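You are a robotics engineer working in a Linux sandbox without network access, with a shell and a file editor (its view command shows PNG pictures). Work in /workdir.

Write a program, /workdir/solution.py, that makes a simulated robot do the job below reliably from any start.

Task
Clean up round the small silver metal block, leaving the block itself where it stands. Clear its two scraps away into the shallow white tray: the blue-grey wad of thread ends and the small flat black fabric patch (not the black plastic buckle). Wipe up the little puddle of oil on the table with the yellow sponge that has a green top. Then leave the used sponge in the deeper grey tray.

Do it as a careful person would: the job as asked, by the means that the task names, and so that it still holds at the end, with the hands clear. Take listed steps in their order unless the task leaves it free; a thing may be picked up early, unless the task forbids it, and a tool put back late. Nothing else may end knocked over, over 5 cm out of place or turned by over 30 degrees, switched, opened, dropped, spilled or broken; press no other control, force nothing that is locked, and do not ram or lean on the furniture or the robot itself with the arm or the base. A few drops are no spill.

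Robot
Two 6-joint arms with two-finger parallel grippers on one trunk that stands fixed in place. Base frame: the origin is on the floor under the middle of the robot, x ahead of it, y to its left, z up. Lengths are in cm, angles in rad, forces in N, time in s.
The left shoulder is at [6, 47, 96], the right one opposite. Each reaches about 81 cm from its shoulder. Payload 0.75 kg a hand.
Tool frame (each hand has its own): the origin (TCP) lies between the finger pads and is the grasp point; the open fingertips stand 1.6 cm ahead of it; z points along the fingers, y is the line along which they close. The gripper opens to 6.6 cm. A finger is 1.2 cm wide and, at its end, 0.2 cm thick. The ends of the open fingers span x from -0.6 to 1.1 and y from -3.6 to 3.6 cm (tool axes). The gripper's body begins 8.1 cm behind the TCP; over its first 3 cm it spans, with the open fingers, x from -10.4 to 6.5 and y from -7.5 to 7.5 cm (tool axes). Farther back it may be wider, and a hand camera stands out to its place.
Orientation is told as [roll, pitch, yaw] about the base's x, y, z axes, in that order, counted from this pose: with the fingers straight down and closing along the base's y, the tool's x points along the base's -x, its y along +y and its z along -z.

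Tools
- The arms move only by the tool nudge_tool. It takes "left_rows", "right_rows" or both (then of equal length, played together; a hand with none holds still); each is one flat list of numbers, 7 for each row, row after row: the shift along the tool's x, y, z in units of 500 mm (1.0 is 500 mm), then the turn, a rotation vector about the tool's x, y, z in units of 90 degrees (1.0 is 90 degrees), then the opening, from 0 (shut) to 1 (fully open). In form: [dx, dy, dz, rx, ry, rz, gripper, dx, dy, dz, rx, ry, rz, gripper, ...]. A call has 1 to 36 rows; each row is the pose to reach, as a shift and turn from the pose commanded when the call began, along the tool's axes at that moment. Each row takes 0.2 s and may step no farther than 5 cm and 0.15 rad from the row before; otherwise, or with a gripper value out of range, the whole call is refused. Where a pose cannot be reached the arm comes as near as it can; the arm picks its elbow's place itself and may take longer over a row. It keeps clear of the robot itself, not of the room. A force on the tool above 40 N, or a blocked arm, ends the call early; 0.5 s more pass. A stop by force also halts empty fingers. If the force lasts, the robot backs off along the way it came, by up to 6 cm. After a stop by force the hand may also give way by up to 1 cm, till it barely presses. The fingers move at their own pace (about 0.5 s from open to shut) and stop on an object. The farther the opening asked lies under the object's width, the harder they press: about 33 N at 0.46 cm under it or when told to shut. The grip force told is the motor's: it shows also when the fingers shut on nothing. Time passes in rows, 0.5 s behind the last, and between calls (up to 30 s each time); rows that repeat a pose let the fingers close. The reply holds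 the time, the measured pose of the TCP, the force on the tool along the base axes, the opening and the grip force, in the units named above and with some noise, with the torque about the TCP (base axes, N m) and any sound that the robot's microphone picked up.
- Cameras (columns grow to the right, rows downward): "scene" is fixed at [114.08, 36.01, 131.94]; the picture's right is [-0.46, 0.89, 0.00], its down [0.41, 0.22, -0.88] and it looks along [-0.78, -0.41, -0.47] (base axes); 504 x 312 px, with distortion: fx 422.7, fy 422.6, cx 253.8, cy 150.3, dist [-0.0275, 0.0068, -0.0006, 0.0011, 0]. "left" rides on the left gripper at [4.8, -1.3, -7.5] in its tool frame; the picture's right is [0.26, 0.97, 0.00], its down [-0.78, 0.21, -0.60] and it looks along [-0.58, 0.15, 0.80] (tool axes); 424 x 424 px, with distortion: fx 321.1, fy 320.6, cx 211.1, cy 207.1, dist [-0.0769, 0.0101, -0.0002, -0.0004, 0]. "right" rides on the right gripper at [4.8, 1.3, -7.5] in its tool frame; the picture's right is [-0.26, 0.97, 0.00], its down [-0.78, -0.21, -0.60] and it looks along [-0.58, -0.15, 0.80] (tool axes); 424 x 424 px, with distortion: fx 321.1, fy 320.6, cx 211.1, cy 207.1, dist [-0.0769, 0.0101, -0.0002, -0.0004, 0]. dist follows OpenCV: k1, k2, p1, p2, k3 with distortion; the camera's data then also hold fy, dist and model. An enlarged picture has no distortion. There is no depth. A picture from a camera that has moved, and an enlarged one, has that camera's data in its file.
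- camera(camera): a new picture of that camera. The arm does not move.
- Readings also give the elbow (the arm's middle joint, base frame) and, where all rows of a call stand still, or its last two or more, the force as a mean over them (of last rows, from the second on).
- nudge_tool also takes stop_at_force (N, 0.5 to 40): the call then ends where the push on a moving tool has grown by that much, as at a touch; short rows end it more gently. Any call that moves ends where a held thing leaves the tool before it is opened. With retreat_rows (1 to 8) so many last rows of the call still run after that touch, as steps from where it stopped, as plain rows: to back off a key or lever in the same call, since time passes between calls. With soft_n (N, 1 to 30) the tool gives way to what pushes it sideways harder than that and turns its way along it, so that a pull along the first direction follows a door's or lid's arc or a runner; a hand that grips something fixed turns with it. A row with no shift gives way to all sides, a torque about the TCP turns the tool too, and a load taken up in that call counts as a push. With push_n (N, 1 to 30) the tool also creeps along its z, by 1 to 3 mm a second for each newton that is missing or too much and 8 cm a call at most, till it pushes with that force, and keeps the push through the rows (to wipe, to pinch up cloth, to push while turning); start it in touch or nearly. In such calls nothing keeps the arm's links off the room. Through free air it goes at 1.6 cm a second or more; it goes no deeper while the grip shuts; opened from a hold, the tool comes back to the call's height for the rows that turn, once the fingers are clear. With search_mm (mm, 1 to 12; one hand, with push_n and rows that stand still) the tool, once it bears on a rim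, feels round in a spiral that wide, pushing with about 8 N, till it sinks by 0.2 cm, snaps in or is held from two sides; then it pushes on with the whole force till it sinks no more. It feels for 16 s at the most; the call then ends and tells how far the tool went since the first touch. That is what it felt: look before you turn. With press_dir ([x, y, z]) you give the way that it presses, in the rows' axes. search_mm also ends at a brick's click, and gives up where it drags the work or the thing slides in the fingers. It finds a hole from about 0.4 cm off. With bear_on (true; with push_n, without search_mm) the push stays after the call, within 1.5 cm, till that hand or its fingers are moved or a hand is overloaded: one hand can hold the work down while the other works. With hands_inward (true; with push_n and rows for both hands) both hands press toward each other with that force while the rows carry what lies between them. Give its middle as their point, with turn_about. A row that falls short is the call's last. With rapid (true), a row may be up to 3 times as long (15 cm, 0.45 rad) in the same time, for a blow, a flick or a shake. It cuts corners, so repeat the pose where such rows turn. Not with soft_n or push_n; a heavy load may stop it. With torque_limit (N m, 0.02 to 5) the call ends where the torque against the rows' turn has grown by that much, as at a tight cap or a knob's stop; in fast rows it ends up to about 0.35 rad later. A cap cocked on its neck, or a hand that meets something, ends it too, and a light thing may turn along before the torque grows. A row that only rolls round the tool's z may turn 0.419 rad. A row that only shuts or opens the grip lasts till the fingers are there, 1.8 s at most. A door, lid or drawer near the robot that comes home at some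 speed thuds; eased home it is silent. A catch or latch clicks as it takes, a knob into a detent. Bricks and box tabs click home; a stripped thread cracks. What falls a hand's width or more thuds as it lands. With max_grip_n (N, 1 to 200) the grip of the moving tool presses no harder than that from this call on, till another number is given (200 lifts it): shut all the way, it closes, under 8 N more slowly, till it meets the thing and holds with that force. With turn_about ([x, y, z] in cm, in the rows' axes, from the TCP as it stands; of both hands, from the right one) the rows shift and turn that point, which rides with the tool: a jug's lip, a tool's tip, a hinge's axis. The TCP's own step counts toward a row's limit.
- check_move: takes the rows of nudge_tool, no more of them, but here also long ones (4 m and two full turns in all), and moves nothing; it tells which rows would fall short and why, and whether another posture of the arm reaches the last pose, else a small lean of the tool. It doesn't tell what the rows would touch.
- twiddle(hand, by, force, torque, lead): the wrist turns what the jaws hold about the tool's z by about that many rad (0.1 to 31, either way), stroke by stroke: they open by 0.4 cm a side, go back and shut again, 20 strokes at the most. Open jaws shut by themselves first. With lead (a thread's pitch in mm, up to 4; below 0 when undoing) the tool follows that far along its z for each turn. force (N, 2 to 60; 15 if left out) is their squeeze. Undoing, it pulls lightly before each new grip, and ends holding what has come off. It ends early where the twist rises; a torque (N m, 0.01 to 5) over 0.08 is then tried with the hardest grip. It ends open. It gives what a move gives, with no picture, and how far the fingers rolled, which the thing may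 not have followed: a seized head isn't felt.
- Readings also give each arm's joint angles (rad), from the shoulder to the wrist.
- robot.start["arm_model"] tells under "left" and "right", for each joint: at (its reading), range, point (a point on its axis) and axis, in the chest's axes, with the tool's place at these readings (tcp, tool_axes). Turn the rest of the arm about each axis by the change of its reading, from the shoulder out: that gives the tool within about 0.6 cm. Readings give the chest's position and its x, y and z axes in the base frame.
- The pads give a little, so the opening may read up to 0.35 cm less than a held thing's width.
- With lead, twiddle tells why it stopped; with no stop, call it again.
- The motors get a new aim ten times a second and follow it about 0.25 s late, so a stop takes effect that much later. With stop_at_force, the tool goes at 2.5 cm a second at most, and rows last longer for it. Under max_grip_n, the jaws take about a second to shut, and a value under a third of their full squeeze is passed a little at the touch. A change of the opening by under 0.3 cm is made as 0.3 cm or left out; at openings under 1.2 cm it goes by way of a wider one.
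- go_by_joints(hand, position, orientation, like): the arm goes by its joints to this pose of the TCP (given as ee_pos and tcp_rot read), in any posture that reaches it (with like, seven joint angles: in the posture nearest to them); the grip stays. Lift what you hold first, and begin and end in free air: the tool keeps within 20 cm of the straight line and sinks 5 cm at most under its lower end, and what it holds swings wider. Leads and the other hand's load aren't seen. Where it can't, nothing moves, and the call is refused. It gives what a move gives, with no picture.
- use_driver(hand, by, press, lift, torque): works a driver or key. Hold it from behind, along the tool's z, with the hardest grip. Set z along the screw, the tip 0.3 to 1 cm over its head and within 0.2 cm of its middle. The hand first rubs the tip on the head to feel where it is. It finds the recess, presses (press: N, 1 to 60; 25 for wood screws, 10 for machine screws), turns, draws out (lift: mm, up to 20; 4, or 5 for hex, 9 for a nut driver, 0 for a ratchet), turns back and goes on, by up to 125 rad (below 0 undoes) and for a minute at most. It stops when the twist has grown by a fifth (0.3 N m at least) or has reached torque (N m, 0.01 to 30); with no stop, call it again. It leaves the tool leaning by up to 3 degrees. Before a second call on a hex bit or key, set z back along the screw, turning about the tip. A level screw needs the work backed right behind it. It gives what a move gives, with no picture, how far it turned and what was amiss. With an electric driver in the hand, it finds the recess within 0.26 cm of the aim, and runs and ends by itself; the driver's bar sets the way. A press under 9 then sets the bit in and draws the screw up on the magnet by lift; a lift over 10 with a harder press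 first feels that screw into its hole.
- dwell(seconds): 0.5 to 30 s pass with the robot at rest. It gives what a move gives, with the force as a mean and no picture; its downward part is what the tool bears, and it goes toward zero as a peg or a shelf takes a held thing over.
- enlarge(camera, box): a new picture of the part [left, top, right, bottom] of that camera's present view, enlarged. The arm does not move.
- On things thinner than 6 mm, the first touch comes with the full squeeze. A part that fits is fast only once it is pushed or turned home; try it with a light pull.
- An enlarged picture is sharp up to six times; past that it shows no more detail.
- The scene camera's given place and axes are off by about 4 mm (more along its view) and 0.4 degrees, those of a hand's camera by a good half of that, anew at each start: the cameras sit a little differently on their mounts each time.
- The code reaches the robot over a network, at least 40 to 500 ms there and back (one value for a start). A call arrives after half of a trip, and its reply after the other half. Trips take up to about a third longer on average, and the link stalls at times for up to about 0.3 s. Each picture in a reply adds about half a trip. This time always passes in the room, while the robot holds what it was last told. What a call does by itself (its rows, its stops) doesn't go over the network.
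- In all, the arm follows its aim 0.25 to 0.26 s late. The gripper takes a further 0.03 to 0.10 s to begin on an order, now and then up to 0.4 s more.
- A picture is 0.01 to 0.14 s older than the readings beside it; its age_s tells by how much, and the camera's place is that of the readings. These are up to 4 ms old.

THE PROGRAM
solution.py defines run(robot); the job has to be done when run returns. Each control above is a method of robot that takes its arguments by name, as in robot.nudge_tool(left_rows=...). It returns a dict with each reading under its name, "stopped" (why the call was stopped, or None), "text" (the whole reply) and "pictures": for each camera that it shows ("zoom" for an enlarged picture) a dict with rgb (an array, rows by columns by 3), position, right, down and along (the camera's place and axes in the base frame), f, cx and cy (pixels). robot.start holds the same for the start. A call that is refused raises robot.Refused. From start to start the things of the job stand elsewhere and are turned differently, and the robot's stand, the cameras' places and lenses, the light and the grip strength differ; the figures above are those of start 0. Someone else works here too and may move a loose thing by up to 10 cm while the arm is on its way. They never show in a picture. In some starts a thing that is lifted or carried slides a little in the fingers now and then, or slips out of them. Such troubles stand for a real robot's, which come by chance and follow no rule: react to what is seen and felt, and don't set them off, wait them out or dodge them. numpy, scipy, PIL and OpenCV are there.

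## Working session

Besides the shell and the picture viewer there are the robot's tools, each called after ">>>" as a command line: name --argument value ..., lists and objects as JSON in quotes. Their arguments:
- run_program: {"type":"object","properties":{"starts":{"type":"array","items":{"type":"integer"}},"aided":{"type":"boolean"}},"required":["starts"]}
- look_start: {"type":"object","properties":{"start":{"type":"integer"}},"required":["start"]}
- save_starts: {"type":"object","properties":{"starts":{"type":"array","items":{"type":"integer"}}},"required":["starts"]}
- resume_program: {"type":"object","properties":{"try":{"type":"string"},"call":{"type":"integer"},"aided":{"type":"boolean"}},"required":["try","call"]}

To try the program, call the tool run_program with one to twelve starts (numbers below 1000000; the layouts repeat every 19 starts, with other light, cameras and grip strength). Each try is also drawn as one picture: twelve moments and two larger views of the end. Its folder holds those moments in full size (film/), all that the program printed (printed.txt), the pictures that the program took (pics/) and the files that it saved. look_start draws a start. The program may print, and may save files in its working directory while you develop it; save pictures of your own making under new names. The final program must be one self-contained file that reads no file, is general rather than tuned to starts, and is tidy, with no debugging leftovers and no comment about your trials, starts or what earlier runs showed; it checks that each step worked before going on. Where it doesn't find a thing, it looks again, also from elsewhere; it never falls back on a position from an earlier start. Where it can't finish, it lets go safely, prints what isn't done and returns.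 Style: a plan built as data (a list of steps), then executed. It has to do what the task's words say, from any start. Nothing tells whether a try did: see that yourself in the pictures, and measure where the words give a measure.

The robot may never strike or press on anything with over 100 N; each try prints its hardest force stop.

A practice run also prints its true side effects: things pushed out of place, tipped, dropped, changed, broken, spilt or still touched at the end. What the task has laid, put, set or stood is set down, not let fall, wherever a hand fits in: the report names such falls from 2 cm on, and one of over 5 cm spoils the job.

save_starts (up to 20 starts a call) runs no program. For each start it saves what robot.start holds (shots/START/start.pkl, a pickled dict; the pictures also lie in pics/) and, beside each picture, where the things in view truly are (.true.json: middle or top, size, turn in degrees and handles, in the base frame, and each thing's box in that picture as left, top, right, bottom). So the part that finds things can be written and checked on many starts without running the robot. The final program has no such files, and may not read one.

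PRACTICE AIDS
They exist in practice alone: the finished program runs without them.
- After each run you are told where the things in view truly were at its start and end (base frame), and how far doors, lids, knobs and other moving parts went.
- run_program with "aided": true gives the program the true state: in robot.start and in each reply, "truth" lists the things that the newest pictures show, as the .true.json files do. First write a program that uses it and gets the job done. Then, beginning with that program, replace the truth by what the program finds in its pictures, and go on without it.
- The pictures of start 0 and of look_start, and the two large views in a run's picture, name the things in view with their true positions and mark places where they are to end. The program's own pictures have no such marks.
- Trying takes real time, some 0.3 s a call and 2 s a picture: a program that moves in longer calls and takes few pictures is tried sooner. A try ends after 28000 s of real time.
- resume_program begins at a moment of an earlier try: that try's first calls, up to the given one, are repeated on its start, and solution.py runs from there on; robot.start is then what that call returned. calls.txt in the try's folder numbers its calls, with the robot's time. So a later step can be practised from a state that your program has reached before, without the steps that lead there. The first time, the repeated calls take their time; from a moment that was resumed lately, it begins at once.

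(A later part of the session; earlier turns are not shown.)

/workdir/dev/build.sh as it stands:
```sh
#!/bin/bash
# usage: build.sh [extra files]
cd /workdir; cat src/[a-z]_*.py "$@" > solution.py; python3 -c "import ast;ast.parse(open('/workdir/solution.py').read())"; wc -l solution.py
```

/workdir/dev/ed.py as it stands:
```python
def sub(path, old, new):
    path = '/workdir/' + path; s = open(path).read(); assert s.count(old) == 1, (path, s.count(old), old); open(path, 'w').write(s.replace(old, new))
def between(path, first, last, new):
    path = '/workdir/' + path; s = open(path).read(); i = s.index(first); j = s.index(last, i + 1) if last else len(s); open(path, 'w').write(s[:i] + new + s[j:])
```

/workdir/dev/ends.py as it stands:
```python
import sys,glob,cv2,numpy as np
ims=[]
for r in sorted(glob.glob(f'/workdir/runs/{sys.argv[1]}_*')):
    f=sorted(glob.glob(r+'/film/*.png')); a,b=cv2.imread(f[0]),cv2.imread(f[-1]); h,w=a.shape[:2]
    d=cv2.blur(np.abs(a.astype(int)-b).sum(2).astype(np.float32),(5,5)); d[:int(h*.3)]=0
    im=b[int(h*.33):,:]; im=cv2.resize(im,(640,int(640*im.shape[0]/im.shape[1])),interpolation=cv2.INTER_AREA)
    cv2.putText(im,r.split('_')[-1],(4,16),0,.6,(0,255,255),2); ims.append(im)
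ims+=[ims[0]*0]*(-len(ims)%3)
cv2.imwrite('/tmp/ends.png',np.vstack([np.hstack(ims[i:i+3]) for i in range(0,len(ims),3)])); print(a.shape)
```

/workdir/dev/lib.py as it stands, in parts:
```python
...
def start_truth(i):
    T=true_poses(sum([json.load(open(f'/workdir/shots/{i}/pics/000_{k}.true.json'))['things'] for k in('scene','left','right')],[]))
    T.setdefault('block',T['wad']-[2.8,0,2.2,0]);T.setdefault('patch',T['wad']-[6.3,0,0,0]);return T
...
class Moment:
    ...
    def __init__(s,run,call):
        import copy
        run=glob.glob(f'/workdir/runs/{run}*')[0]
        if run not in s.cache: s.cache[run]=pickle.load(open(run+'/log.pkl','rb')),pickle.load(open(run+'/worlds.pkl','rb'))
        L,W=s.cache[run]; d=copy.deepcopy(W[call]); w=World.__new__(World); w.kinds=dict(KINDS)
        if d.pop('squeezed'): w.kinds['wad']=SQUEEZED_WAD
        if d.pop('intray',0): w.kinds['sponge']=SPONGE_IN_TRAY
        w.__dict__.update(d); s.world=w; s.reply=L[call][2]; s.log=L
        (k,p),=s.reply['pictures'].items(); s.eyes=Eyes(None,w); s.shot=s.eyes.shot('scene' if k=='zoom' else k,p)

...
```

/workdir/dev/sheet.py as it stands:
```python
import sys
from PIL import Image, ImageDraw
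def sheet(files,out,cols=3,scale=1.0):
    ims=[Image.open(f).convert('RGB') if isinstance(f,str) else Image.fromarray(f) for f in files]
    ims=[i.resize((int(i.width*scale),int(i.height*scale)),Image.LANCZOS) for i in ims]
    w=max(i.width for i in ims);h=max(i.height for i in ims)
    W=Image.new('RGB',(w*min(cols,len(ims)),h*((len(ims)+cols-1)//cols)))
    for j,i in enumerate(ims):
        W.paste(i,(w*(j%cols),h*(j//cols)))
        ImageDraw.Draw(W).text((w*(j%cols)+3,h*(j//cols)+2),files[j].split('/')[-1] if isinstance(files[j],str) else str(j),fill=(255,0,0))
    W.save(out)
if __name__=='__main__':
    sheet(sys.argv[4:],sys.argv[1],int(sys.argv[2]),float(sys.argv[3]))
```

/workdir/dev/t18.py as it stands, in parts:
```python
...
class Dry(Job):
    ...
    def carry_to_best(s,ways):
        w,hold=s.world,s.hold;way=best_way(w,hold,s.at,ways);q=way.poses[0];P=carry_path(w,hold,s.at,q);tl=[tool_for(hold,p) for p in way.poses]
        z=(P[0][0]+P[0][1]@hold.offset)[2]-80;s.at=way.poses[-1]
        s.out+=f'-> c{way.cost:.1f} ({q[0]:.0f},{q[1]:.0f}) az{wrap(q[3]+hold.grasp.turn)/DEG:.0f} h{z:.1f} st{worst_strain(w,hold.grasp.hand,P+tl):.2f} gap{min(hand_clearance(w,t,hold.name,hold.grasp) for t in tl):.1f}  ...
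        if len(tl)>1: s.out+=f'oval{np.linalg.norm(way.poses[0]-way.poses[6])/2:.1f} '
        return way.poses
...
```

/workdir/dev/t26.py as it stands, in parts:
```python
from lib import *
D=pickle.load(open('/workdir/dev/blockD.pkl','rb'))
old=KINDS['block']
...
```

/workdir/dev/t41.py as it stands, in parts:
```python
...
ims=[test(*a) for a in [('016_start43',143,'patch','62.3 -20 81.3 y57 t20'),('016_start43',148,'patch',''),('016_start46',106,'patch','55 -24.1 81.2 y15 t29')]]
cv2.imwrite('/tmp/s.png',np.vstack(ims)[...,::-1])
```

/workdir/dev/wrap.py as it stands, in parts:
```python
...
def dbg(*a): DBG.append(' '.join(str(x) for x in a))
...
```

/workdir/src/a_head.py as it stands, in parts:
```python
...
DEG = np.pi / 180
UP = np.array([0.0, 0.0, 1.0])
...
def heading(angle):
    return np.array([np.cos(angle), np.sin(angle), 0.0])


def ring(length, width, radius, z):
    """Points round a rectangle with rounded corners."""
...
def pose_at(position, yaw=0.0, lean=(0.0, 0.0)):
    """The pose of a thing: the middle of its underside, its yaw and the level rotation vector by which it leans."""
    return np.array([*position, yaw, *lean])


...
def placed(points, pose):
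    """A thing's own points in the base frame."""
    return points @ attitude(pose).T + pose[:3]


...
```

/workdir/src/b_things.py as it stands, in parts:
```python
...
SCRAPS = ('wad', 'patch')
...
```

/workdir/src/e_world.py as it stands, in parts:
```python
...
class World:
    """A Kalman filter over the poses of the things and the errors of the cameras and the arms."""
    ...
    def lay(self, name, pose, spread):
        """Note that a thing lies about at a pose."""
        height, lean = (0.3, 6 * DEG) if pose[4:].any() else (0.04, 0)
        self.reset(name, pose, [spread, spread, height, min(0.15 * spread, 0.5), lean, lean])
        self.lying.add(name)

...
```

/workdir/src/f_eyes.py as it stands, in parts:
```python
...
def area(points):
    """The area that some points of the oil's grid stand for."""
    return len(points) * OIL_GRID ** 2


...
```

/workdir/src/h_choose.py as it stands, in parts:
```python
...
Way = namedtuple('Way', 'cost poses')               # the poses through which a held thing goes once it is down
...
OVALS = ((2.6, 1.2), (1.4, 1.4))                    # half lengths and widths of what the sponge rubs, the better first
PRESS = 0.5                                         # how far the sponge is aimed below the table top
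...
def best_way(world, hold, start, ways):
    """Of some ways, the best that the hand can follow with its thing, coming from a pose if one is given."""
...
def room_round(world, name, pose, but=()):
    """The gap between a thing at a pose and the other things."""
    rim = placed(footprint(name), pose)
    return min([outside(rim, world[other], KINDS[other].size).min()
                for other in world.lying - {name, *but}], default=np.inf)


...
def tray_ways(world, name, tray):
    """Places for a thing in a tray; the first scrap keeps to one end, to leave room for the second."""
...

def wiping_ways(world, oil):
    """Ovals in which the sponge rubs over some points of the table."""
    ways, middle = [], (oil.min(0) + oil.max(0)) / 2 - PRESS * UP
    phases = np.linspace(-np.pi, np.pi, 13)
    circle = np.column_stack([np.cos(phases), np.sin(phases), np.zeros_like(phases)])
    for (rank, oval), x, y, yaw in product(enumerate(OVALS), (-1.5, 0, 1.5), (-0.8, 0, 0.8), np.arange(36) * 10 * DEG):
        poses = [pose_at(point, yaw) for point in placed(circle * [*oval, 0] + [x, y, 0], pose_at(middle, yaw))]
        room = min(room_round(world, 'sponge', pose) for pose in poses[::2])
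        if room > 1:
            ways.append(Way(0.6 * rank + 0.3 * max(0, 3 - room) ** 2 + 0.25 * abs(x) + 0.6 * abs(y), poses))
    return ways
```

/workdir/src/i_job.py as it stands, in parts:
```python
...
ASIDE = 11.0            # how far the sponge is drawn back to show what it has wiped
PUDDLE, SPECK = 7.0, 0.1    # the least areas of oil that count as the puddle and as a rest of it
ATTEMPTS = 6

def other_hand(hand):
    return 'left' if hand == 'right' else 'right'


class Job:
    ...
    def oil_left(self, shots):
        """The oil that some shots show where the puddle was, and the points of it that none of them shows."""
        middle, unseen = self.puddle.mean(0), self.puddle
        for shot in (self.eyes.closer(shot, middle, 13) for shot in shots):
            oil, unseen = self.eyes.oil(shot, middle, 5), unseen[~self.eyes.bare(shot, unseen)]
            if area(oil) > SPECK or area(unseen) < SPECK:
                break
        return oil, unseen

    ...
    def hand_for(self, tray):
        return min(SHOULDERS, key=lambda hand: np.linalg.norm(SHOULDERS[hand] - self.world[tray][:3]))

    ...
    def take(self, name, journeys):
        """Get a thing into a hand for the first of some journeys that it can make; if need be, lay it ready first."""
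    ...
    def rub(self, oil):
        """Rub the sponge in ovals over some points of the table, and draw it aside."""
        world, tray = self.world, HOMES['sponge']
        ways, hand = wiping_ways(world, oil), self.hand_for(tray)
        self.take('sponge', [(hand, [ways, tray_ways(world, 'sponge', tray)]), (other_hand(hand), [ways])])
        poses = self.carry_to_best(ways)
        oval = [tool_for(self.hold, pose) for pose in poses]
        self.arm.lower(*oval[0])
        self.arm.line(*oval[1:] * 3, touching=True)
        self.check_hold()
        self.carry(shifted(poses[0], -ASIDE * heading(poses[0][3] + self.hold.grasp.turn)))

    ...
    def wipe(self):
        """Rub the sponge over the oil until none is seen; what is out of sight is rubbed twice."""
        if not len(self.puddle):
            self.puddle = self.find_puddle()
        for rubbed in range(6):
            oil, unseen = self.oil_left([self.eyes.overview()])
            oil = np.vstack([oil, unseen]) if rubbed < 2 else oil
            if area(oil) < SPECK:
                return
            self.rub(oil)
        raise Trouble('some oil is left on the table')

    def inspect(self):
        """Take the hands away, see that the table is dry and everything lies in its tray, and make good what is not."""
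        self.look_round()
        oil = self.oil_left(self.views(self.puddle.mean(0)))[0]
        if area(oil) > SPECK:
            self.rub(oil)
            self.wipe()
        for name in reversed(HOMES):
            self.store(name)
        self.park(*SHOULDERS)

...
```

>>> run_program --starts '[111,112,113,114,115,116,117,118,119,120,121,122]' --aided true

```text
start 111: the program ran to its end; ended at 211 s after 128 calls; force stops 0; side effects: none; picture: runs/018_start111/film.png
truly, at the start (base frame, cm): wad of thread ends middle [64.8, -9.0, 83.7], turned 0.0 degrees; drip tray top [66.1, -27.0, 80.3], turned -65.0 degrees; hook patch middle [58.5, -9.0, 82.5], turned 0.0 degrees; sponge middle [45.1, 3.8, 81.6]; empty grey tray top [56.4, 27.0, 80.3], turned 29.0 degrees; marker pen middle [60.0, -79.0, 80.9], turned 0.0 degrees; foam panel middle [53.1, -96.0, 80.5], turned 0.0 degrees; empty grey tray middle [56.4, 27.0, 81.7], turned 29.0 degrees; pen middle [63.5, -58.0, 80.5], turned -17.0 degrees
truly, at the end (base frame, cm): wad of thread ends middle [65.6, -23.5, 81.9]; hook patch middle [66.1, -31.8, 80.7], turned 20.0 degrees; sponge middle [56.6, 27.1, 82.0], turned 30.0 degrees; empty grey tray top [56.4, 27.0, 80.3], turned 29.0 degrees; empty grey tray middle [56.4, 27.0, 81.7], turned 29.0 degrees
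truly, parts that move: first tote near latch turns from 0 (shut) to 75 (open) degrees: -0 at the start, -0 to -0 on the way, -0 at the end
The job is done.

start 112: the program ran to its end; ended at 210 s after 124 calls; force stops 0; side effects: none; picture: runs/018_start112/film.png
truly, at the start (base frame, cm): wad of thread ends middle [64.8, -9.0, 83.7], turned 0.0 degrees; drip tray top [68.4, -27.5, 80.3], turned -36.0 degrees; hook patch middle [58.5, -9.0, 82.5], turned 0.0 degrees; sponge middle [45.7, -5.4, 81.6]; empty grey tray top [47.0, 28.4, 80.3], turned -162.0 degrees; empty grey tray middle [47.0, 28.4, 81.7], turned -162.0 degrees; silica gel cassette middle [62.0, -9.0, 81.1], turned 0.0 degrees; drip tray middle [68.4, -27.5, 80.9], turned -36.0 degrees
truly, at the end (base frame, cm): wad of thread ends middle [66.2, -25.8, 81.9]; drip tray top [68.4, -27.5, 80.3], turned -36.0 degrees; hook patch middle [70.6, -33.2, 80.7], turned 34.0 degrees; sponge middle [46.8, 28.5, 82.0], turned 108.0 degrees; empty grey tray top [47.0, 28.4, 80.3], turned -161.0 degrees; empty grey tray middle [47.0, 28.4, 81.7], turned -161.0 degrees
truly, parts that move: first tote near latch turns from 0 (shut) to 75 (open) degrees: -0 at the start, -0 to -0 on the way, -0 at the end
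The job is done.

start 113: the program ran to its end; ended at 237 s after 119 calls; force stops 0; side effects: none; picture: runs/018_start113/film.png
truly, at the start (base frame, cm): wad of thread ends middle [64.8, -9.0, 83.7], turned 0.0 degrees; drip tray top [59.6, -27.9, 80.3], turned -27.0 degrees; hook patch middle [58.5, -9.0, 82.5], turned 0.0 degrees; sponge middle [47.7, 1.8, 81.6]; empty grey tray top [47.3, 23.8, 80.3], turned 174.0 degrees; empty grey tray middle [47.3, 23.8, 81.7], turned 174.0 degrees; drip tray middle [59.6, -27.9, 80.9], turned -27.0 degrees
truly, at the end (base frame, cm): wad of thread ends middle [56.5, -27.5, 81.9]; drip tray top [59.6, -27.9, 80.3], turned -27.0 degrees; hook patch middle [64.4, -30.6, 80.7], turned -22.0 degrees; sponge middle [47.5, 23.5, 82.0], turned -97.0 degrees; empty grey tray middle [47.3, 23.8, 81.7], turned 174.0 degrees
truly, parts that move: first tote near latch turns from 0 (shut) to 75 (open) degrees: -0 at the start, -0 to -0 on the way, -0 at the end; second tote near latch turns from 0 (shut) to 75 (open) degrees: -0 at the start, -0 to -0 on the way, -0 at the end
The job is done.

start 114: the program ran to its end; ended at 232 s after 151 calls; force stops 0; side effects: none; picture: runs/018_start114/film.png
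truly, at the start (base frame, cm): wad of thread ends middle [64.8, -9.0, 83.7], turned 0.0 degrees; drip tray top [56.6, -31.6, 80.3], turned 99.0 degrees; hook patch middle [58.5, -9.0, 82.5], turned 0.0 degrees; sponge middle [44.1, -2.9, 81.6]; empty grey tray top [47.0, 24.8, 80.3], turned -74.0 degrees; empty grey tray middle [47.0, 24.8, 81.7], turned -74.0 degrees; drip tray middle [56.6, -31.6, 80.9], turned 99.0 degrees; silica gel cassette middle [62.0, -9.0, 81.1], turned 0.0 degrees
truly, at the end (base frame, cm): wad of thread ends middle [58.1, -35.2, 81.9]; drip tray top [56.6, -31.6, 80.3], turned 99.0 degrees; hook patch middle [54.1, -28.3, 80.7], turned 25.0 degrees; sponge middle [47.3, 25.0, 82.0], turned 18.0 degrees; empty grey tray top [47.0, 24.8, 80.3], turned -74.0 degrees; empty grey tray middle [47.0, 24.8, 81.7], turned -74.0 degrees; drip tray middle [56.6, -31.6, 80.9], turned 99.0 degrees
truly, parts that move: first tote near latch turns from 0 (shut) to 75 (open) degrees: -0 at the start, -0 to -0 on the way, -0 at the end; second tote near latch turns from 0 (shut) to 75 (open) degrees: -0 at the start, -0 to -0 on the way, -0 at the end
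The job is done.

start 115: the program ran to its end; ended at 206 s after 116 calls; force stops 0; side effects: none; picture: runs/018_start115/film.png
truly, at the start (base frame, cm): wad of thread ends middle [64.8, -9.0, 83.7], turned 0.0 degrees; drip tray top [68.3, -31.7, 80.3], turned 180.0 degrees; hook patch middle [58.5, -9.0, 82.5], turned 0.0 degrees; sponge middle [48.0, 5.2, 81.6]; empty grey tray top [52.5, 28.7, 80.3], turned -3.0 degrees; silica gel cassette middle [62.0, -9.0, 81.1], turned 0.0 degrees; empty grey tray middle [52.5, 28.7, 81.7], turned -3.0 degrees; drip tray middle [68.3, -31.7, 80.9], turned 180.0 degrees
truly, at the end (base frame, cm): wad of thread ends middle [71.5, -31.2, 81.9]; drip tray top [68.3, -31.7, 80.3], turned 180.0 degrees; hook patch middle [63.7, -29.9, 80.7], turned 5.0 degrees; sponge middle [53.1, 28.8, 82.0], turned 94.0 degrees; empty grey tray middle [52.5, 28.7, 81.7], turned -3.0 degrees
truly, parts that move: first tote near latch turns from 0 (shut) to 75 (open) degrees: -0 at the start, -0 to -0 on the way, -0 at the end
The job is done.

start 116: the program ran to its end; ended at 188 s after 126 calls; force stops 0; side effects: none; picture: runs/018_start116/film.png
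truly, at the start (base frame, cm): wad of thread ends middle [64.8, -9.0, 83.7], turned 0.0 degrees; drip tray top [60.4, -32.1, 80.3], turned 8.0 degrees; hook patch middle [58.5, -9.0, 82.5], turned 0.0 degrees; sponge middle [45.4, -0.8, 81.6]; empty grey tray top [50.0, 22.6, 80.3], turned 162.0 degrees; empty grey tray middle [50.0, 22.6, 81.7], turned 162.0 degrees; drip tray middle [60.4, -32.1, 80.9], turned 8.0 degrees; silica gel cassette middle [62.0, -9.0, 81.1], turned 0.0 degrees
truly, at the end (base frame, cm): wad of thread ends middle [57.0, -32.6, 81.9]; drip tray top [60.4, -32.1, 80.3], turned 8.0 degrees; hook patch middle [65.5, -31.7, 80.7], turned 12.0 degrees; sponge middle [49.9, 22.0, 82.0], turned 76.0 degrees; empty grey tray top [50.0, 22.6, 80.3], turned 162.0 degrees; empty grey tray middle [50.0, 22.6, 81.7], turned 162.0 degrees
truly, parts that move: first tote near latch turns from 0 (shut) to 75 (open) degrees: -0 at the start, -0 to -0 on the way, -0 at the end
The job is done.

start 117: the program ran to its end; ended at 246 s after 135 calls; force stops 0; side effects: none; picture: runs/018_start117/film.png
truly, at the start (base frame, cm): wad of thread ends middle [64.8, -9.0, 83.7], turned 0.0 degrees; drip tray top [68.4, -30.8, 80.3], turned 99.0 degrees; hook patch middle [58.5, -9.0, 82.5], turned 0.0 degrees; sponge middle [46.9, 2.7, 81.6]; empty grey tray top [58.9, 23.3, 80.3], turned -150.0 degrees; silica gel cassette middle [62.0, -9.0, 81.1], turned 0.0 degrees; empty grey tray middle [58.9, 23.3, 81.7], turned -150.0 degrees
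truly, at the end (base frame, cm): wad of thread ends middle [69.4, -26.9, 81.9]; hook patch middle [69.0, -35.1, 80.7], turned 4.0 degrees; sponge middle [59.5, 23.6, 82.0], turned 28.0 degrees; empty grey tray top [58.9, 23.3, 80.3], turned -151.0 degrees; empty grey tray middle [58.9, 23.3, 81.7], turned -151.0 degrees
truly, parts that move: first tote near latch turns from 0 (shut) to 75 (open) degrees: -0 at the start, -0 to -0 on the way, -0 at the end
The job is done.

start 118: the program ran to its end; ended at 179 s after 117 calls; force stops 0; side effects: none; picture: runs/018_start118/film.png
truly, at the start (base frame, cm): wad of thread ends middle [64.8, -9.0, 83.7], turned 0.0 degrees; drip tray top [61.0, -28.7, 80.3], turned -127.0 degrees; hook patch middle [58.5, -9.0, 82.5], turned 0.0 degrees; sponge middle [47.9, -0.4, 81.6]; empty grey tray top [47.8, 24.3, 80.3], turned 164.0 degrees; empty grey tray middle [47.8, 24.3, 81.7], turned 164.0 degrees; silica gel cassette middle [62.0, -9.0, 81.1], turned 0.0 degrees; drip tray middle [61.0, -28.7, 80.9], turned -127.0 degrees
truly, at the end (base frame, cm): wad of thread ends middle [62.5, -25.5, 81.9]; hook patch middle [57.1, -31.2, 80.7], turned -37.0 degrees; sponge middle [47.7, 24.0, 82.0], turned -104.0 degrees; empty grey tray middle [47.8, 24.3, 81.7], turned 164.0 degrees
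truly, parts that move: first tote near latch turns from 0 (shut) to 75 (open) degrees: -0 at the start, -0 to -0 on the way, -0 at the end
The job is done.

start 119: the program ran to its end; ended at 183 s after 122 calls; force stops 0; side effects: none; picture: runs/018_start119/film.png
truly, at the start (base frame, cm): wad of thread ends middle [64.8, -9.0, 83.7], turned 0.0 degrees; drip tray top [57.0, -28.7, 80.3], turned 168.0 degrees; hook patch middle [58.5, -9.0, 82.5], turned 0.0 degrees; sponge middle [44.3, -7.4, 81.6]; empty grey tray top [57.1, 26.6, 80.3], turned -69.0 degrees; empty grey tray middle [57.1, 26.6, 81.7], turned -69.0 degrees; silica gel cassette middle [62.0, -9.0, 81.1], turned 0.0 degrees; drip tray middle [57.0, -28.7, 80.9], turned 168.0 degrees
truly, at the end (base frame, cm): wad of thread ends middle [54.0, -26.6, 81.9]; drip tray top [57.0, -28.7, 80.3], turned 167.0 degrees; hook patch middle [60.2, -31.8, 80.7], turned 57.0 degrees; sponge middle [57.4, 26.1, 82.0], turned 16.0 degrees; empty grey tray middle [57.1, 26.6, 81.7], turned -69.0 degrees; drip tray middle [57.0, -28.7, 80.9], turned 167.0 degrees
truly, parts that move: first tote near latch turns from 0 (shut) to 75 (open) degrees: -0 at the start, -0 to -0 on the way, -0 at the end; second tote near latch turns from 0 (shut) to 75 (open) degrees: -0 at the start, -0 to -0 on the way, -0 at the end
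The job is done.

start 120: the program ran to its end; ended at 227 s after 130 calls; force stops 0; side effects: none; picture: runs/018_start120/film.png
truly, at the start (base frame, cm): wad of thread ends middle [64.8, -9.0, 83.7], turned 0.0 degrees; drip tray top [65.9, -24.3, 80.3], turned 81.0 degrees; hook patch middle [58.5, -9.0, 82.5], turned 0.0 degrees; sponge middle [47.9, 0.0, 81.6]; empty grey tray top [53.0, 21.0, 80.3], turned 104.0 degrees; empty grey tray middle [53.0, 21.0, 81.7], turned 104.0 degrees; silica gel cassette middle [62.0, -9.0, 81.1], turned 0.0 degrees; drip tray middle [65.9, -24.3, 80.9], turned 81.0 degrees
truly, at the end (base frame, cm): wad of thread ends middle [66.8, -20.6, 81.9]; drip tray top [65.9, -24.3, 80.3], turned 81.0 degrees; hook patch middle [65.7, -28.5, 80.7], turned -9.0 degrees; sponge middle [53.3, 21.1, 82.0], turned 18.0 degrees; empty grey tray top [53.0, 21.0, 80.3], turned 104.0 degrees; empty grey tray middle [53.0, 21.0, 81.7], turned 104.0 degrees
truly, parts that move: first tote near latch turns from 0 (shut) to 75 (open) degrees: -0 at the start, -0 to -0 on the way, -0 at the end
The job is done.

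start 121: the program ran to its end; ended at 248 s after 158 calls; force stops 0; side effects: none; picture: runs/018_start121/film.png
truly, at the start (base frame, cm): wad of thread ends middle [64.8, -9.0, 83.7], turned 0.0 degrees; drip tray top [48.3, -28.5, 80.3], turned -118.0 degrees; hook patch middle [58.5, -9.0, 82.5], turned 0.0 degrees; sponge middle [47.4, -5.4, 81.6]; empty grey tray top [48.8, 20.9, 80.3], turned -12.0 degrees; empty grey tray middle [48.8, 20.9, 81.7], turned -12.0 degrees; drip tray middle [48.3, -28.5, 80.9], turned -118.0 degrees; silica gel cassette middle [62.0, -9.0, 81.1], turned 0.0 degrees
truly, at the end (base frame, cm): wad of thread ends middle [49.5, -24.6, 81.9]; drip tray top [48.3, -28.5, 80.3], turned -118.0 degrees; hook patch middle [44.9, -31.1, 80.7], turned -28.0 degrees; sponge middle [49.0, 21.2, 82.0], turned -102.0 degrees; empty grey tray top [48.8, 20.9, 80.3], turned -12.0 degrees; drip tray middle [48.3, -28.5, 80.9], turned -118.0 degrees; empty grey tray middle [48.8, 20.9, 81.7], turned -12.0 degrees
truly, parts that move: first tote near latch turns from 0 (shut) to 75 (open) degrees: -0 at the start, -0 to -0 on the way, -0 at the end
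The job is done.

start 122: the program ran to its end; ended at 261 s after 154 calls; force stops 0; side effects: none; picture: runs/018_start122/film.png
truly, at the start (base frame, cm): wad of thread ends middle [64.8, -14.0, 83.7], turned 0.0 degrees; drip tray top [55.3, -35.6, 80.3], turned 99.0 degrees; hook patch middle [58.5, -14.0, 82.5], turned 0.0 degrees; sponge middle [47.0, -10.3, 81.6]; empty grey tray top [46.0, 8.9, 80.3], turned -94.0 degrees; empty grey tray middle [46.0, 8.9, 81.7], turned -94.0 degrees; drip tray middle [55.3, -35.6, 80.9], turned 99.0 degrees; silica gel cassette middle [62.0, -14.0, 81.1], turned 0.0 degrees
truly, at the end (base frame, cm): wad of thread ends middle [56.9, -38.7, 81.9]; drip tray top [55.3, -35.6, 80.3], turned 99.0 degrees; hook patch middle [53.3, -32.0, 80.7], turned 18.0 degrees; sponge middle [46.5, 8.9, 82.0], turned -4.0 degrees; empty grey tray top [46.0, 8.9, 80.3], turned -94.0 degrees; empty grey tray middle [46.0, 8.9, 81.7], turned -94.0 degrees; drip tray middle [55.3, -35.6, 80.9], turned 99.0 degrees
truly, parts that move: first tote near latch turns from 0 (shut) to 75 (open) degrees: -0 at the start, -0 to -0 on the way, -0 at the end
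The job is done.
```

```bash
cd /workdir; rm -rf /tmp/src_018; cp -r src /tmp/src_018; python3 dev/ends.py 018
for r in runs/018_*; do echo "== $r $(grep -c ' OIL ' $r/dbg.txt) oil: $(grep ' OIL ' $r/dbg.txt | awk '{printf "%s ", $3}') maxF $(grep -o ' F[0-9]* ' $r/dbg.txt | tr -d ' F' | sort -n | tail -1) locs $(grep -c '## locate' $r/dbg.txt)"; grep "adopt.*False\|look . [a-z]* False" $r/dbg.txt | grep -v "look . None" | cut -c1-170; grep adopt $r/dbg.txt | grep True | grep -v " -\?0\. *-\?0\. *\]" | cut -c1-230; done
```

```text
(400, 640, 3)
== runs/018_start111 5 oil: 19.9 22.8 22.8 0.0 0.0  maxF 36 locs 7
60 adopt patch False patch 0.07  T[66.1, -31.8, 80.7]y20.0t0
61 adopt patch False  T[66.1, -31.8, 80.7]y20.0t0
121 adopt patch False patch 0.10  T[66.1, -31.8, 80.7]y20.0t0
122 adopt patch False  T[66.1, -31.8, 80.7]y20.0t0
== runs/018_start112 5 oil: 21.5 23.1 23.1 0.0 0.0  maxF 30 locs 5
== runs/018_start113 5 oil: 19.6 22.0 22.1 0.0 0.0  maxF 33 locs 5
== runs/018_start114 5 oil: 21.6 23.3 23.4 0.0 0.0  maxF 35 locs 5
== runs/018_start115 5 oil: 20.8 22.8 23.0 0.0 0.0  maxF 38 locs 5
== runs/018_start116 5 oil: 21.5 23.6 23.6 0.0 0.0  maxF 35 locs 5
== runs/018_start117 6 oil: 19.6 23.1 23.1 0.0 0.0 0.0  maxF 31 locs 5
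30 adopt white tray False white 0.25/0.97/0.1  T[68.4, -30.8, 80.9]y99.0t0
51 adopt white tray False white 0.37/0.87/0.3  T[68.4, -30.8, 80.9]y99.0t0
== runs/018_start118 5 oil: 20.0 23.1 23.1 0.0 0.0  maxF 32 locs 5
== runs/018_start119 5 oil: 16.7 22.7 22.8 0.0 0.0  maxF 31 locs 5
== runs/018_start120 5 oil: 20.7 23.7 23.8 0.0 0.0  maxF 30 locs 5
== runs/018_start121 5 oil: 21.4 23.4 23.4 0.1 0.1  maxF 31 locs 5
29 adopt white tray False white 0.33/0.93/0.3  T[48.3, -28.5, 80.9]y-118.0t0
48 adopt white tray False white 0.19/1.00/0.1  T[48.3, -28.5, 80.9]y-118.0t0
== runs/018_start122 5 oil: 21.6 23.4 23.4 0.0 0.0  maxF 32 locs 5
```

View /tmp/ends.png

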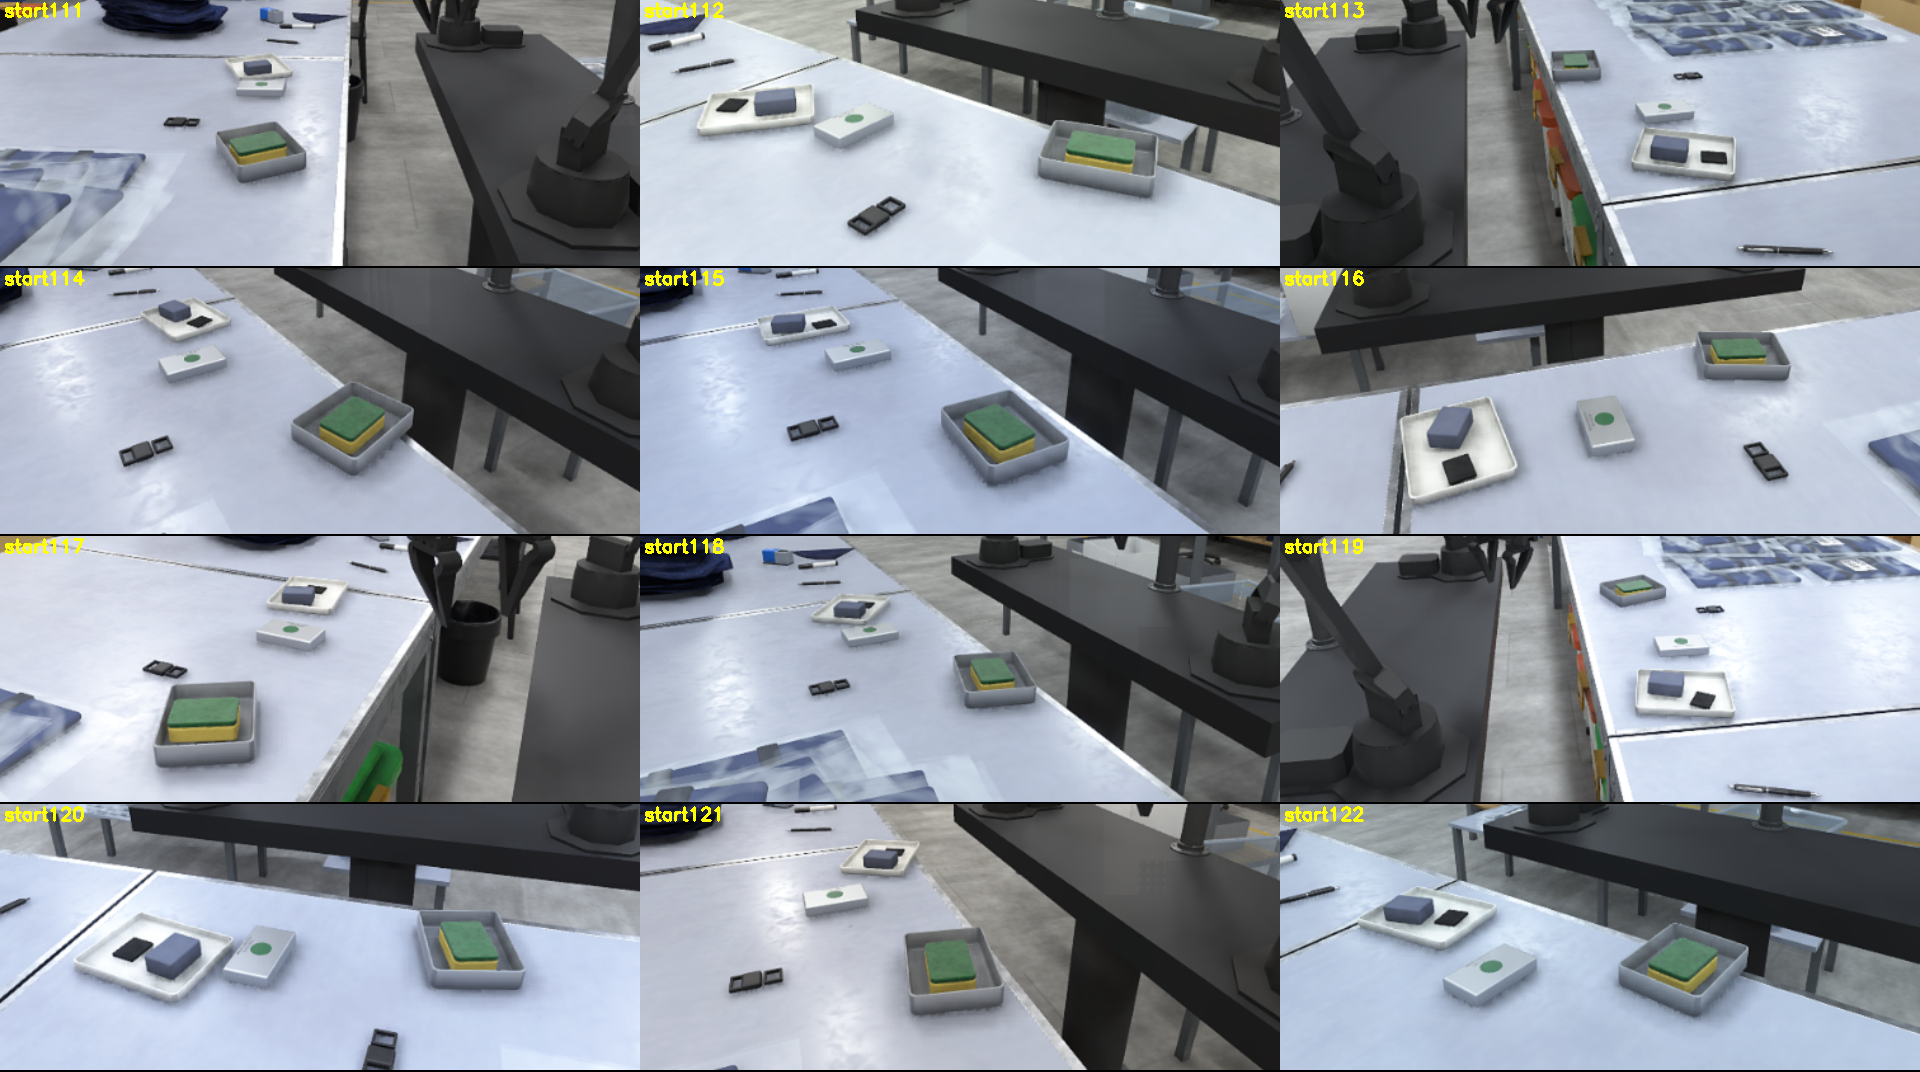

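```bash
cd /workdir; grep OIL runs/018_start121/dbg.txt runs/018_start117/dbg.txt; cat > dev/t43.py <<'EOF'
from lib import *
ims=[]
for run in sorted(glob.glob('/workdir/runs/018_*')):
    c=[int(l.split()[0]) for l in open(run+'/dbg.txt') if ' OIL ' in l]; L=pickle.load(open(run+'/log.pkl','rb'))
    ims.append(np.hstack([cv2.resize(next(iter(L[k][2]['pictures'].values()))['rgb'],(320,200)) for k in (c[1],c[-1])]))
    cv2.putText(ims[-1],run[-3:],(4,16),0,.6,(255,0,0),2)
cv2.imwrite('/tmp/s.png',np.vstack([np.hstack(ims[i:i+3]) for i in range(0,12,3)])[...,::-1])
EOF
python3 dev/t43.py
```

```text
runs/018_start121/dbg.txt:58 OIL 21.4 [60.02  3.03 80.  ]
runs/018_start121/dbg.txt:59 OIL 23.4 [59.98  3.26 80.  ]
runs/018_start121/dbg.txt:60 OIL 23.4 [59.97  3.26 80.  ]
runs/018_start121/dbg.txt:85 OIL 0.1 [60.6   0.73 80.  ]
runs/018_start121/dbg.txt:158 OIL 0.1 [60.6   0.58 80.  ]
runs/018_start117/dbg.txt:62 OIL 19.6 [60.53  2.69 80.  ]
runs/018_start117/dbg.txt:63 OIL 23.1 [60.36  2.84 80.  ]
runs/018_start117/dbg.txt:64 OIL 23.1 [60.37  2.85 80.  ]
runs/018_start117/dbg.txt:94 OIL 0.0 
runs/018_start117/dbg.txt:106 OIL 0.0 
runs/018_start117/dbg.txt:135 OIL 0.0 
```

View /tmp/s.png

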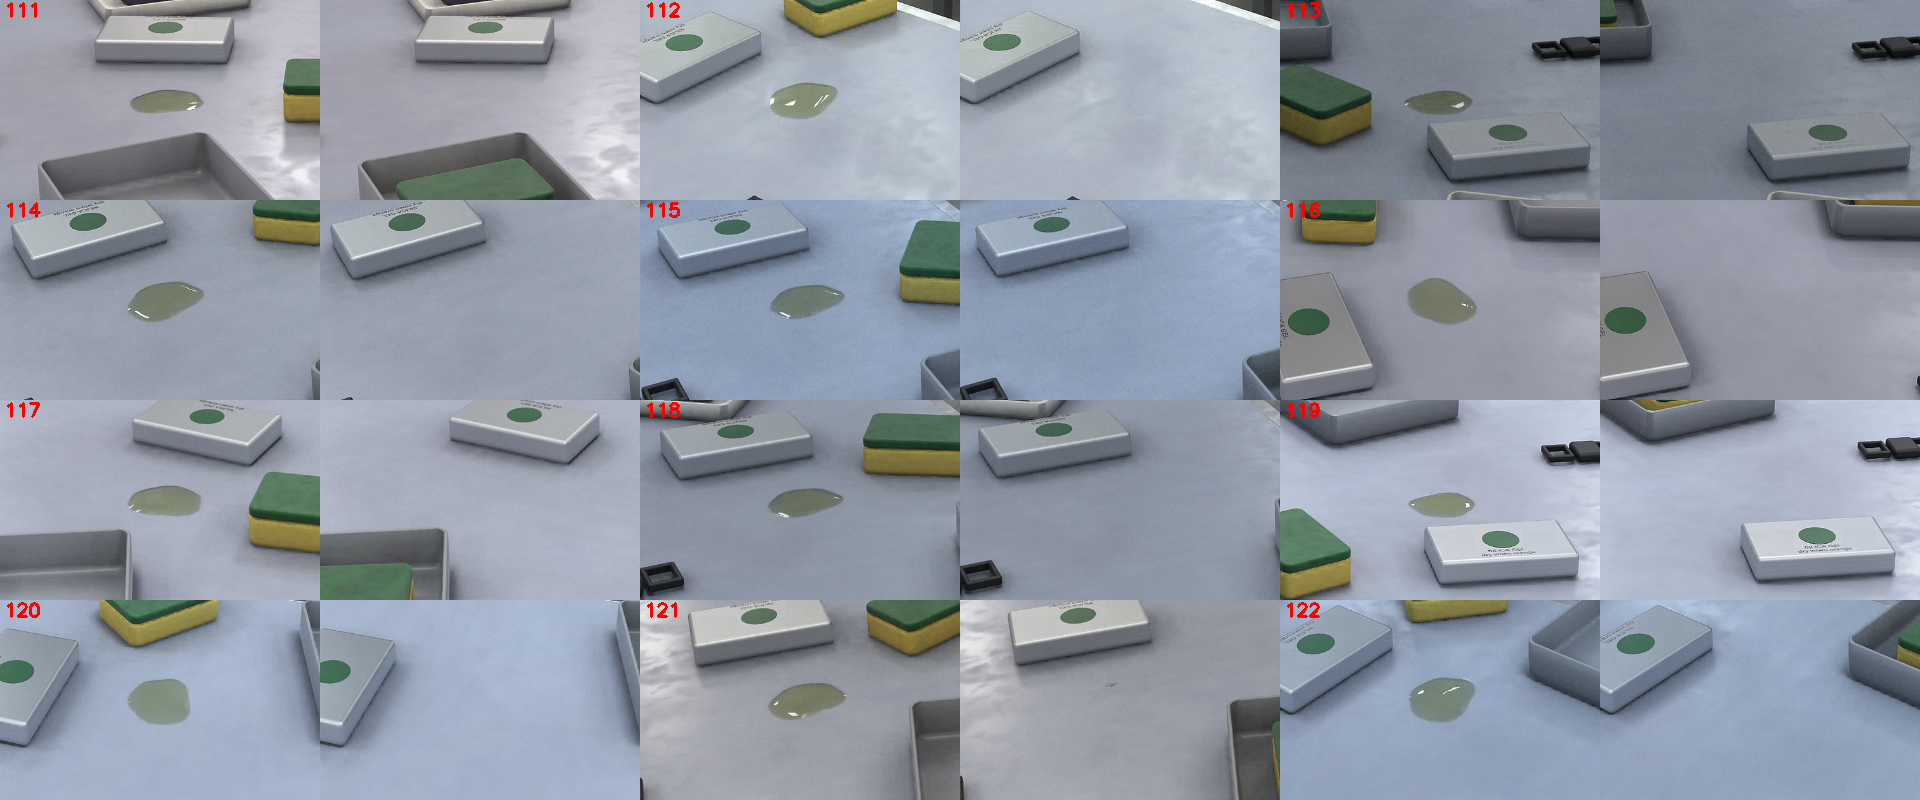

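```bash
cd /workdir; for r in runs/01[2-8]_*; do echo -n "${r#runs/}: $(grep ' OIL ' $r/dbg.txt | awk '{printf "%s ", $3}')| "; done | fold -w 230; echo; cat > dev/t44.py <<'EOF'
from t18 import *
from multiprocessing import Pool
def one(i):
    st=pickle.load(open(f'shots/{i}/start.pkl','rb'));T=start_truth(i);w=World(st)
    T.setdefault('white tray',np.array([55,-32,80,0.]))
    for n,p in T.items():
        if n not in SCRAPS: w.lay(n,pose_at(p[:3],p[3]),.1)
    c=np.array([60,T['block'][1]+12,80.]);oil=c+ring(5.4,5,2.3,0);j=Dry(w,oil);tray='grey tray';hand=j.hand_for(tray)
    ways=wiping_ways(w,oil);j.take('sponge',[(hand,[ways,tray_ways(w,'sponge',tray)]),(other_hand(hand),[ways])]);j.carry_to_best(ways)
    out=[]
    for a in range(0,360,45):
        way=best_way(w,j.hold,j.at,wiping_ways(w,(c+2.7*heading(a*DEG))[None])); out.append(f'{way.cost:.1f}')
    return i%19,j.hold.grasp.hand,out
with Pool(4) as p:
    for r in p.imap(one,range(19,38)): print(*r,flush=True)
EOF
nproc; OMP_NUM_THREADS=1 timeout 550 python3 dev/t44.py
```

```text
012_start1: 19.1 22.8 22.8 4.8 0.0 | 012_start10: 20.4 23.1 23.2 0.0 | 012_start12: | 012_start13: 20.4 23.1 23.0 0.0 | 012_start14: | 012_start15: | 012_start16: 20.8 22.1 22.0 0.0 | 012_start3: 20.6 23.0 23.2 0.0 | 012_start4: 1
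9.2 23.2 23.1 0.0 | 012_start5: 21.4 23.4 23.4 0.0 | 012_start6: 20.2 22.0 21.9 0.0 | 012_start9: 20.3 23.1 23.2 0.0 | 013_start12: 0.0 20.9 20.8 | 013_start13: 17.7 20.8 | 013_start14: 22.6 23.2 | 013_start16: 20.8 22.0 | 013_sta
rt17: 21.4 23.4 | 013_start18: 21.9 23.7 | 013_start25: 21.0 23.5 | 013_start30: 20.1 23.4 | 013_start31: 21.4 23.6 | 013_start33: 18.5 23.1 | 013_start5: 21.4 23.7 | 013_start6: 20.4 22.1 | 014_start12: 18.9 20.5 20.7 0.0 | 014_s
tart14: 22.6 23.3 23.3 0.0 | 014_start15: 18.4 23.1 23.1 0.0 | 014_start17: 21.4 23.2 23.2 0.0 | 014_start18: 21.8 23.6 23.6 0.0 | 014_start19: 16.2 20.2 20.3 0.0 | 014_start21: 20.4 23.1 23.2 0.1 0.0 | 014_start26: 22.1 21.9 22.0
 0.0 | 014_start27: 21.7 22.9 23.0 0.0 | 014_start30: 19.6 23.3 23.1 0.0 | 014_start31: 21.4 23.6 23.7 0.0 | 014_start39: | 015_start100: 20.1 23.4 23.4 0.0 | 015_start101: 22.5 23.9 23.8 0.0 | 015_start102: 21.3 23.4 23.4 0.0 | 0
15_start103: 22.2 20.2 19.9 0.0 | 015_start104: 20.0 22.8 22.7 0.0 | 015_start105: 20.6 23.4 23.4 0.0 | 015_start106: 21.1 23.5 23.4 0.0 | 015_start107: 20.5 23.2 23.2 0.0 | 015_start108: 21.7 23.5 23.5 0.0 | 015_start109: 21.6 23
.7 23.8 0.0 | 015_start110: 21.2 23.7 23.6 0.0 | 015_start39: 21.2 23.6 23.7 0.0 | 016_start40: 20.8 21.0 20.9 10.8 0.0 0.0 | 016_start41: | 016_start42: | 016_start43: | 016_start44: 21.3 23.2 23.1 0.0 0.0 | 016_start45: 20.9 23.
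3 23.3 22.9 0.0 0.0 | 016_start46: | 016_start47: 20.5 23.5 23.7 17.2 0.0 0.0 | 017_start41: | 017_start42: | 017_start43: | 017_start46: 4.0 23.1 23.2 0.0 0.0 | 017_start48: 21.4 22.9 22.9 4.0 0.0 0.0 | 017_start49: | 017_start50
: | 017_start51: | 017_start52: | 017_start53: | 018_start111: 19.9 22.8 22.8 0.0 0.0 | 018_start112: 21.5 23.1 23.1 0.0 0.0 | 018_start113: 19.6 22.0 22.1 0.0 0.0 | 018_start114: 21.6 23.3 23.4 0.0 0.0 | 018_start115: 20.8 22.8 2
3.0 0.0 0.0 | 018_start116: 21.5 23.6 23.6 0.0 0.0 | 018_start117: 19.6 23.1 23.1 0.0 0.0 0.0 | 018_start118: 20.0 23.1 23.1 0.0 0.0 | 018_start119: 16.7 22.7 22.8 0.0 0.0 | 018_start120: 20.7 23.7 23.8 0.0 0.0 | 018_start121: 21.
4 23.4 23.4 0.1 0.1 | 018_start122: 21.6 23.4 23.4 0.0 0.0 | 
2
0 left ['1.8', '1.0', '0.4', '0.3', '0.6', '1.9', '3.7', '3.6']
1 left ['1.8', '1.0', '0.4', '0.3', '0.6', '1.9', '3.7', '3.6']
2 left ['2.1', '1.5', '1.0', '0.5', '0.4', '1.6', '3.5', '3.5']
3 left ['2.3', '2.2', '1.4', '0.4', '0.7', '1.9', '4.2', '4.5']
4 left ['1.8', '1.2', '0.5', '0.3', '0.5', '1.7', '3.6', '3.6']
5 left ['1.8', '1.0', '0.4', '0.3', '0.6', '1.9', '3.7', '3.6']
6 left ['inf', '1.9', '1.2', '0.7', '0.8', '2.4', 'inf', 'inf']
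7 right ['inf', 'inf', 'inf', '2.0', '1.5', '2.9', 'inf', 'inf']
8 right ['3.6', 'inf', 'inf', '2.7', '1.6', '2.5', '4.4', 'inf']
9 left ['1.6', '0.9', '0.5', '0.2', '0.4', '1.5', '2.9', '2.7']
10 left ['1.6', '0.9', '0.5', '0.2', '0.4', '1.5', '2.9', '2.7']
11 left ['inf', '3.1', '3.0', '2.5', '2.0', '2.9', 'inf', 'inf']
12 right ['2.9', '2.2', '1.6', '0.9', '0.4', '1.2', '3.7', '3.2']
13 left ['1.8', '0.9', '0.5', '0.3', '0.5', '1.7', '3.6', '3.6']
14 left ['inf', '1.8', '1.2', '0.9', '1.3', '2.9', 'inf', 'inf']
15 left ['1.8', '1.0', '0.4', '0.3', '0.6', '1.9', '3.7', '3.6']
16 left ['2.2', '1.1', '0.6', '0.4', '0.7', '1.9', '4.2', '4.5']
17 left ['1.8', '0.9', '0.5', '0.3', '0.5', '1.7', '3.6', '3.6']
18 left ['inf', '1.5', '0.8', '0.5', '0.6', '2.4', 'inf', 'inf']
```

```bash
cd /workdir; cat > /tmp/e1.py <<'EOF'
import sys; sys.path.insert(0,'/workdir/dev')
from ed import *
between('src/h_choose.py','def wiping_ways(','','''def wiping_ways(world, oil, puddle):
    """Ovals in which the sponge rubs over what is left of a puddle, the better the nearer they are to that rest."""
    rest, whole = ((points.min(0) + points.max(0)) / 2 - PRESS * UP for points in (oil, puddle))
    middles = np.linspace(whole, rest, 1 + round(np.linalg.norm(rest - whole)))
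    circle, ways = np.array([heading(phase) for phase in np.linspace(-np.pi, np.pi, 13)]), []
    for middle, (rank, oval), x, y, yaw in product(middles, enumerate(OVALS), (-1.5, 0, 1.5), (-0.8, 0, 0.8),
                                                   np.arange(0, 360, 10) * DEG):
        poses = [pose_at(point, yaw) for point in placed(circle * [*oval, 0] + [x, y, 0], pose_at(middle, yaw))]
        room = min(room_round(world, 'sponge', pose) for pose in poses[::2])
        if room > 1:
            off = 0.25 * abs(x) + 0.6 * abs(y) + np.linalg.norm(middle - rest)
            ways.append(Way(0.6 * rank + 0.3 * max(0, 3 - room) ** 2 + off, poses))
    return ways
''')
sub('src/i_job.py','wiping_ways(world, oil), self','wiping_ways(world, oil, self.puddle), self')
sub('src/i_job.py','''PUDDLE, SPECK = 7.0, 0.1    # the least areas of oil that count as the puddle and as a rest of it
''','''PUDDLE = 7.0            # the least area of oil that counts as the puddle
SPECK = 0.05            # the least area that counts as a rest of it
MARK = 1.0              # up to this area, what stays after much rubbing is taken for a mark in the table top
''')
sub('src/i_job.py','if area(oil) > SPECK or area(unseen) < SPECK:','if area(oil) > MARK or area(unseen) < SPECK:')
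sub('src/i_job.py','            if area(oil) < SPECK:\n','            if area(oil) < (SPECK if rubbed < 3 else MARK):\n')
sub('src/i_job.py','        if area(oil) > SPECK:\n            self.rub(oil)','        if area(oil) > MARK:\n            self.rub(oil)')
sub('dev/t44.py','ways=wiping_ways(w,oil);','ways=wiping_ways(w,oil,oil);')
sub('dev/t44.py','''(c+2.7*heading(a*DEG))[None])); out.append(f'{way.cost:.1f}')''','''(c+2.7*heading(a*DEG))[None],oil)); out.append(f'{way.cost:.1f}/{np.linalg.norm((np.mean(way.poses[1:],0)[:3]-c-2.7*heading(a*DEG))[:2]) if way.poses else 0:.1f}')''')
sub('dev/t44.py','range(19,38)','(19,22,25,26,27,30,33,37)')
sub('dev/t44.py','Pool(4)','Pool(2)')
sub('dev/t18.py','wiping_ways(w,oil)','wiping_ways(w,oil,oil)')
EOF
python3 /tmp/e1.py; time OMP_NUM_THREADS=1 timeout 570 python3 dev/t44.py
```

```text
0 left ['1.8/1.5', '1.0/1.5', '0.4/0.0', '0.3/0.0', '0.6/0.0', '1.9/1.7', '3.3/2.5', '3.2/2.4']
3 left ['2.3/1.5', '2.2/1.5', '1.4/1.5', '0.4/0.0', '0.7/0.0', '1.9/1.7', '3.3/2.5', '3.4/2.6']
6 left ['3.5/3.1', '1.9/1.5', '1.2/0.0', '0.7/0.0', '0.8/1.5', '2.4/1.7', '3.8/3.0', '4.0/3.3']
7 right ['5.6/4.4', '5.3/3.4', '4.7/2.2', '2.0/1.5', '1.5/1.5', '2.9/1.7', '5.6/3.1', '5.6/4.1']
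8 right ['3.6/1.7', '3.6/2.6', '2.9/2.3', '2.7/1.7', '1.6/0.0', '2.5/1.7', '3.9/2.0', '4.0/1.7']
11 left ['4.4/2.3', '3.1/1.5', '3.0/0.8', '2.5/1.5', '2.0/0.0', '2.9/1.5', '4.4/3.1', '4.6/3.3']
14 left ['4.2/3.1', '1.8/1.5', '1.2/0.0', '0.9/1.5', '1.3/1.5', '2.9/1.7', '4.4/4.0', '4.4/4.2']
18 left ['3.5/3.1', '1.5/1.5', '0.8/1.5', '0.5/0.0', '0.6/1.5', '2.4/1.7', '3.8/3.0', '4.0/3.3']
real	2m59.221s
user	5m53.907s
sys	0m0.160s
```

```bash
cd /workdir; dev/build.sh dev/wrap.py dev/ex_slip.py; awk 'length>120{print FILENAME": "FNR}' src/*.py
```

```text
1712 solution.py
```

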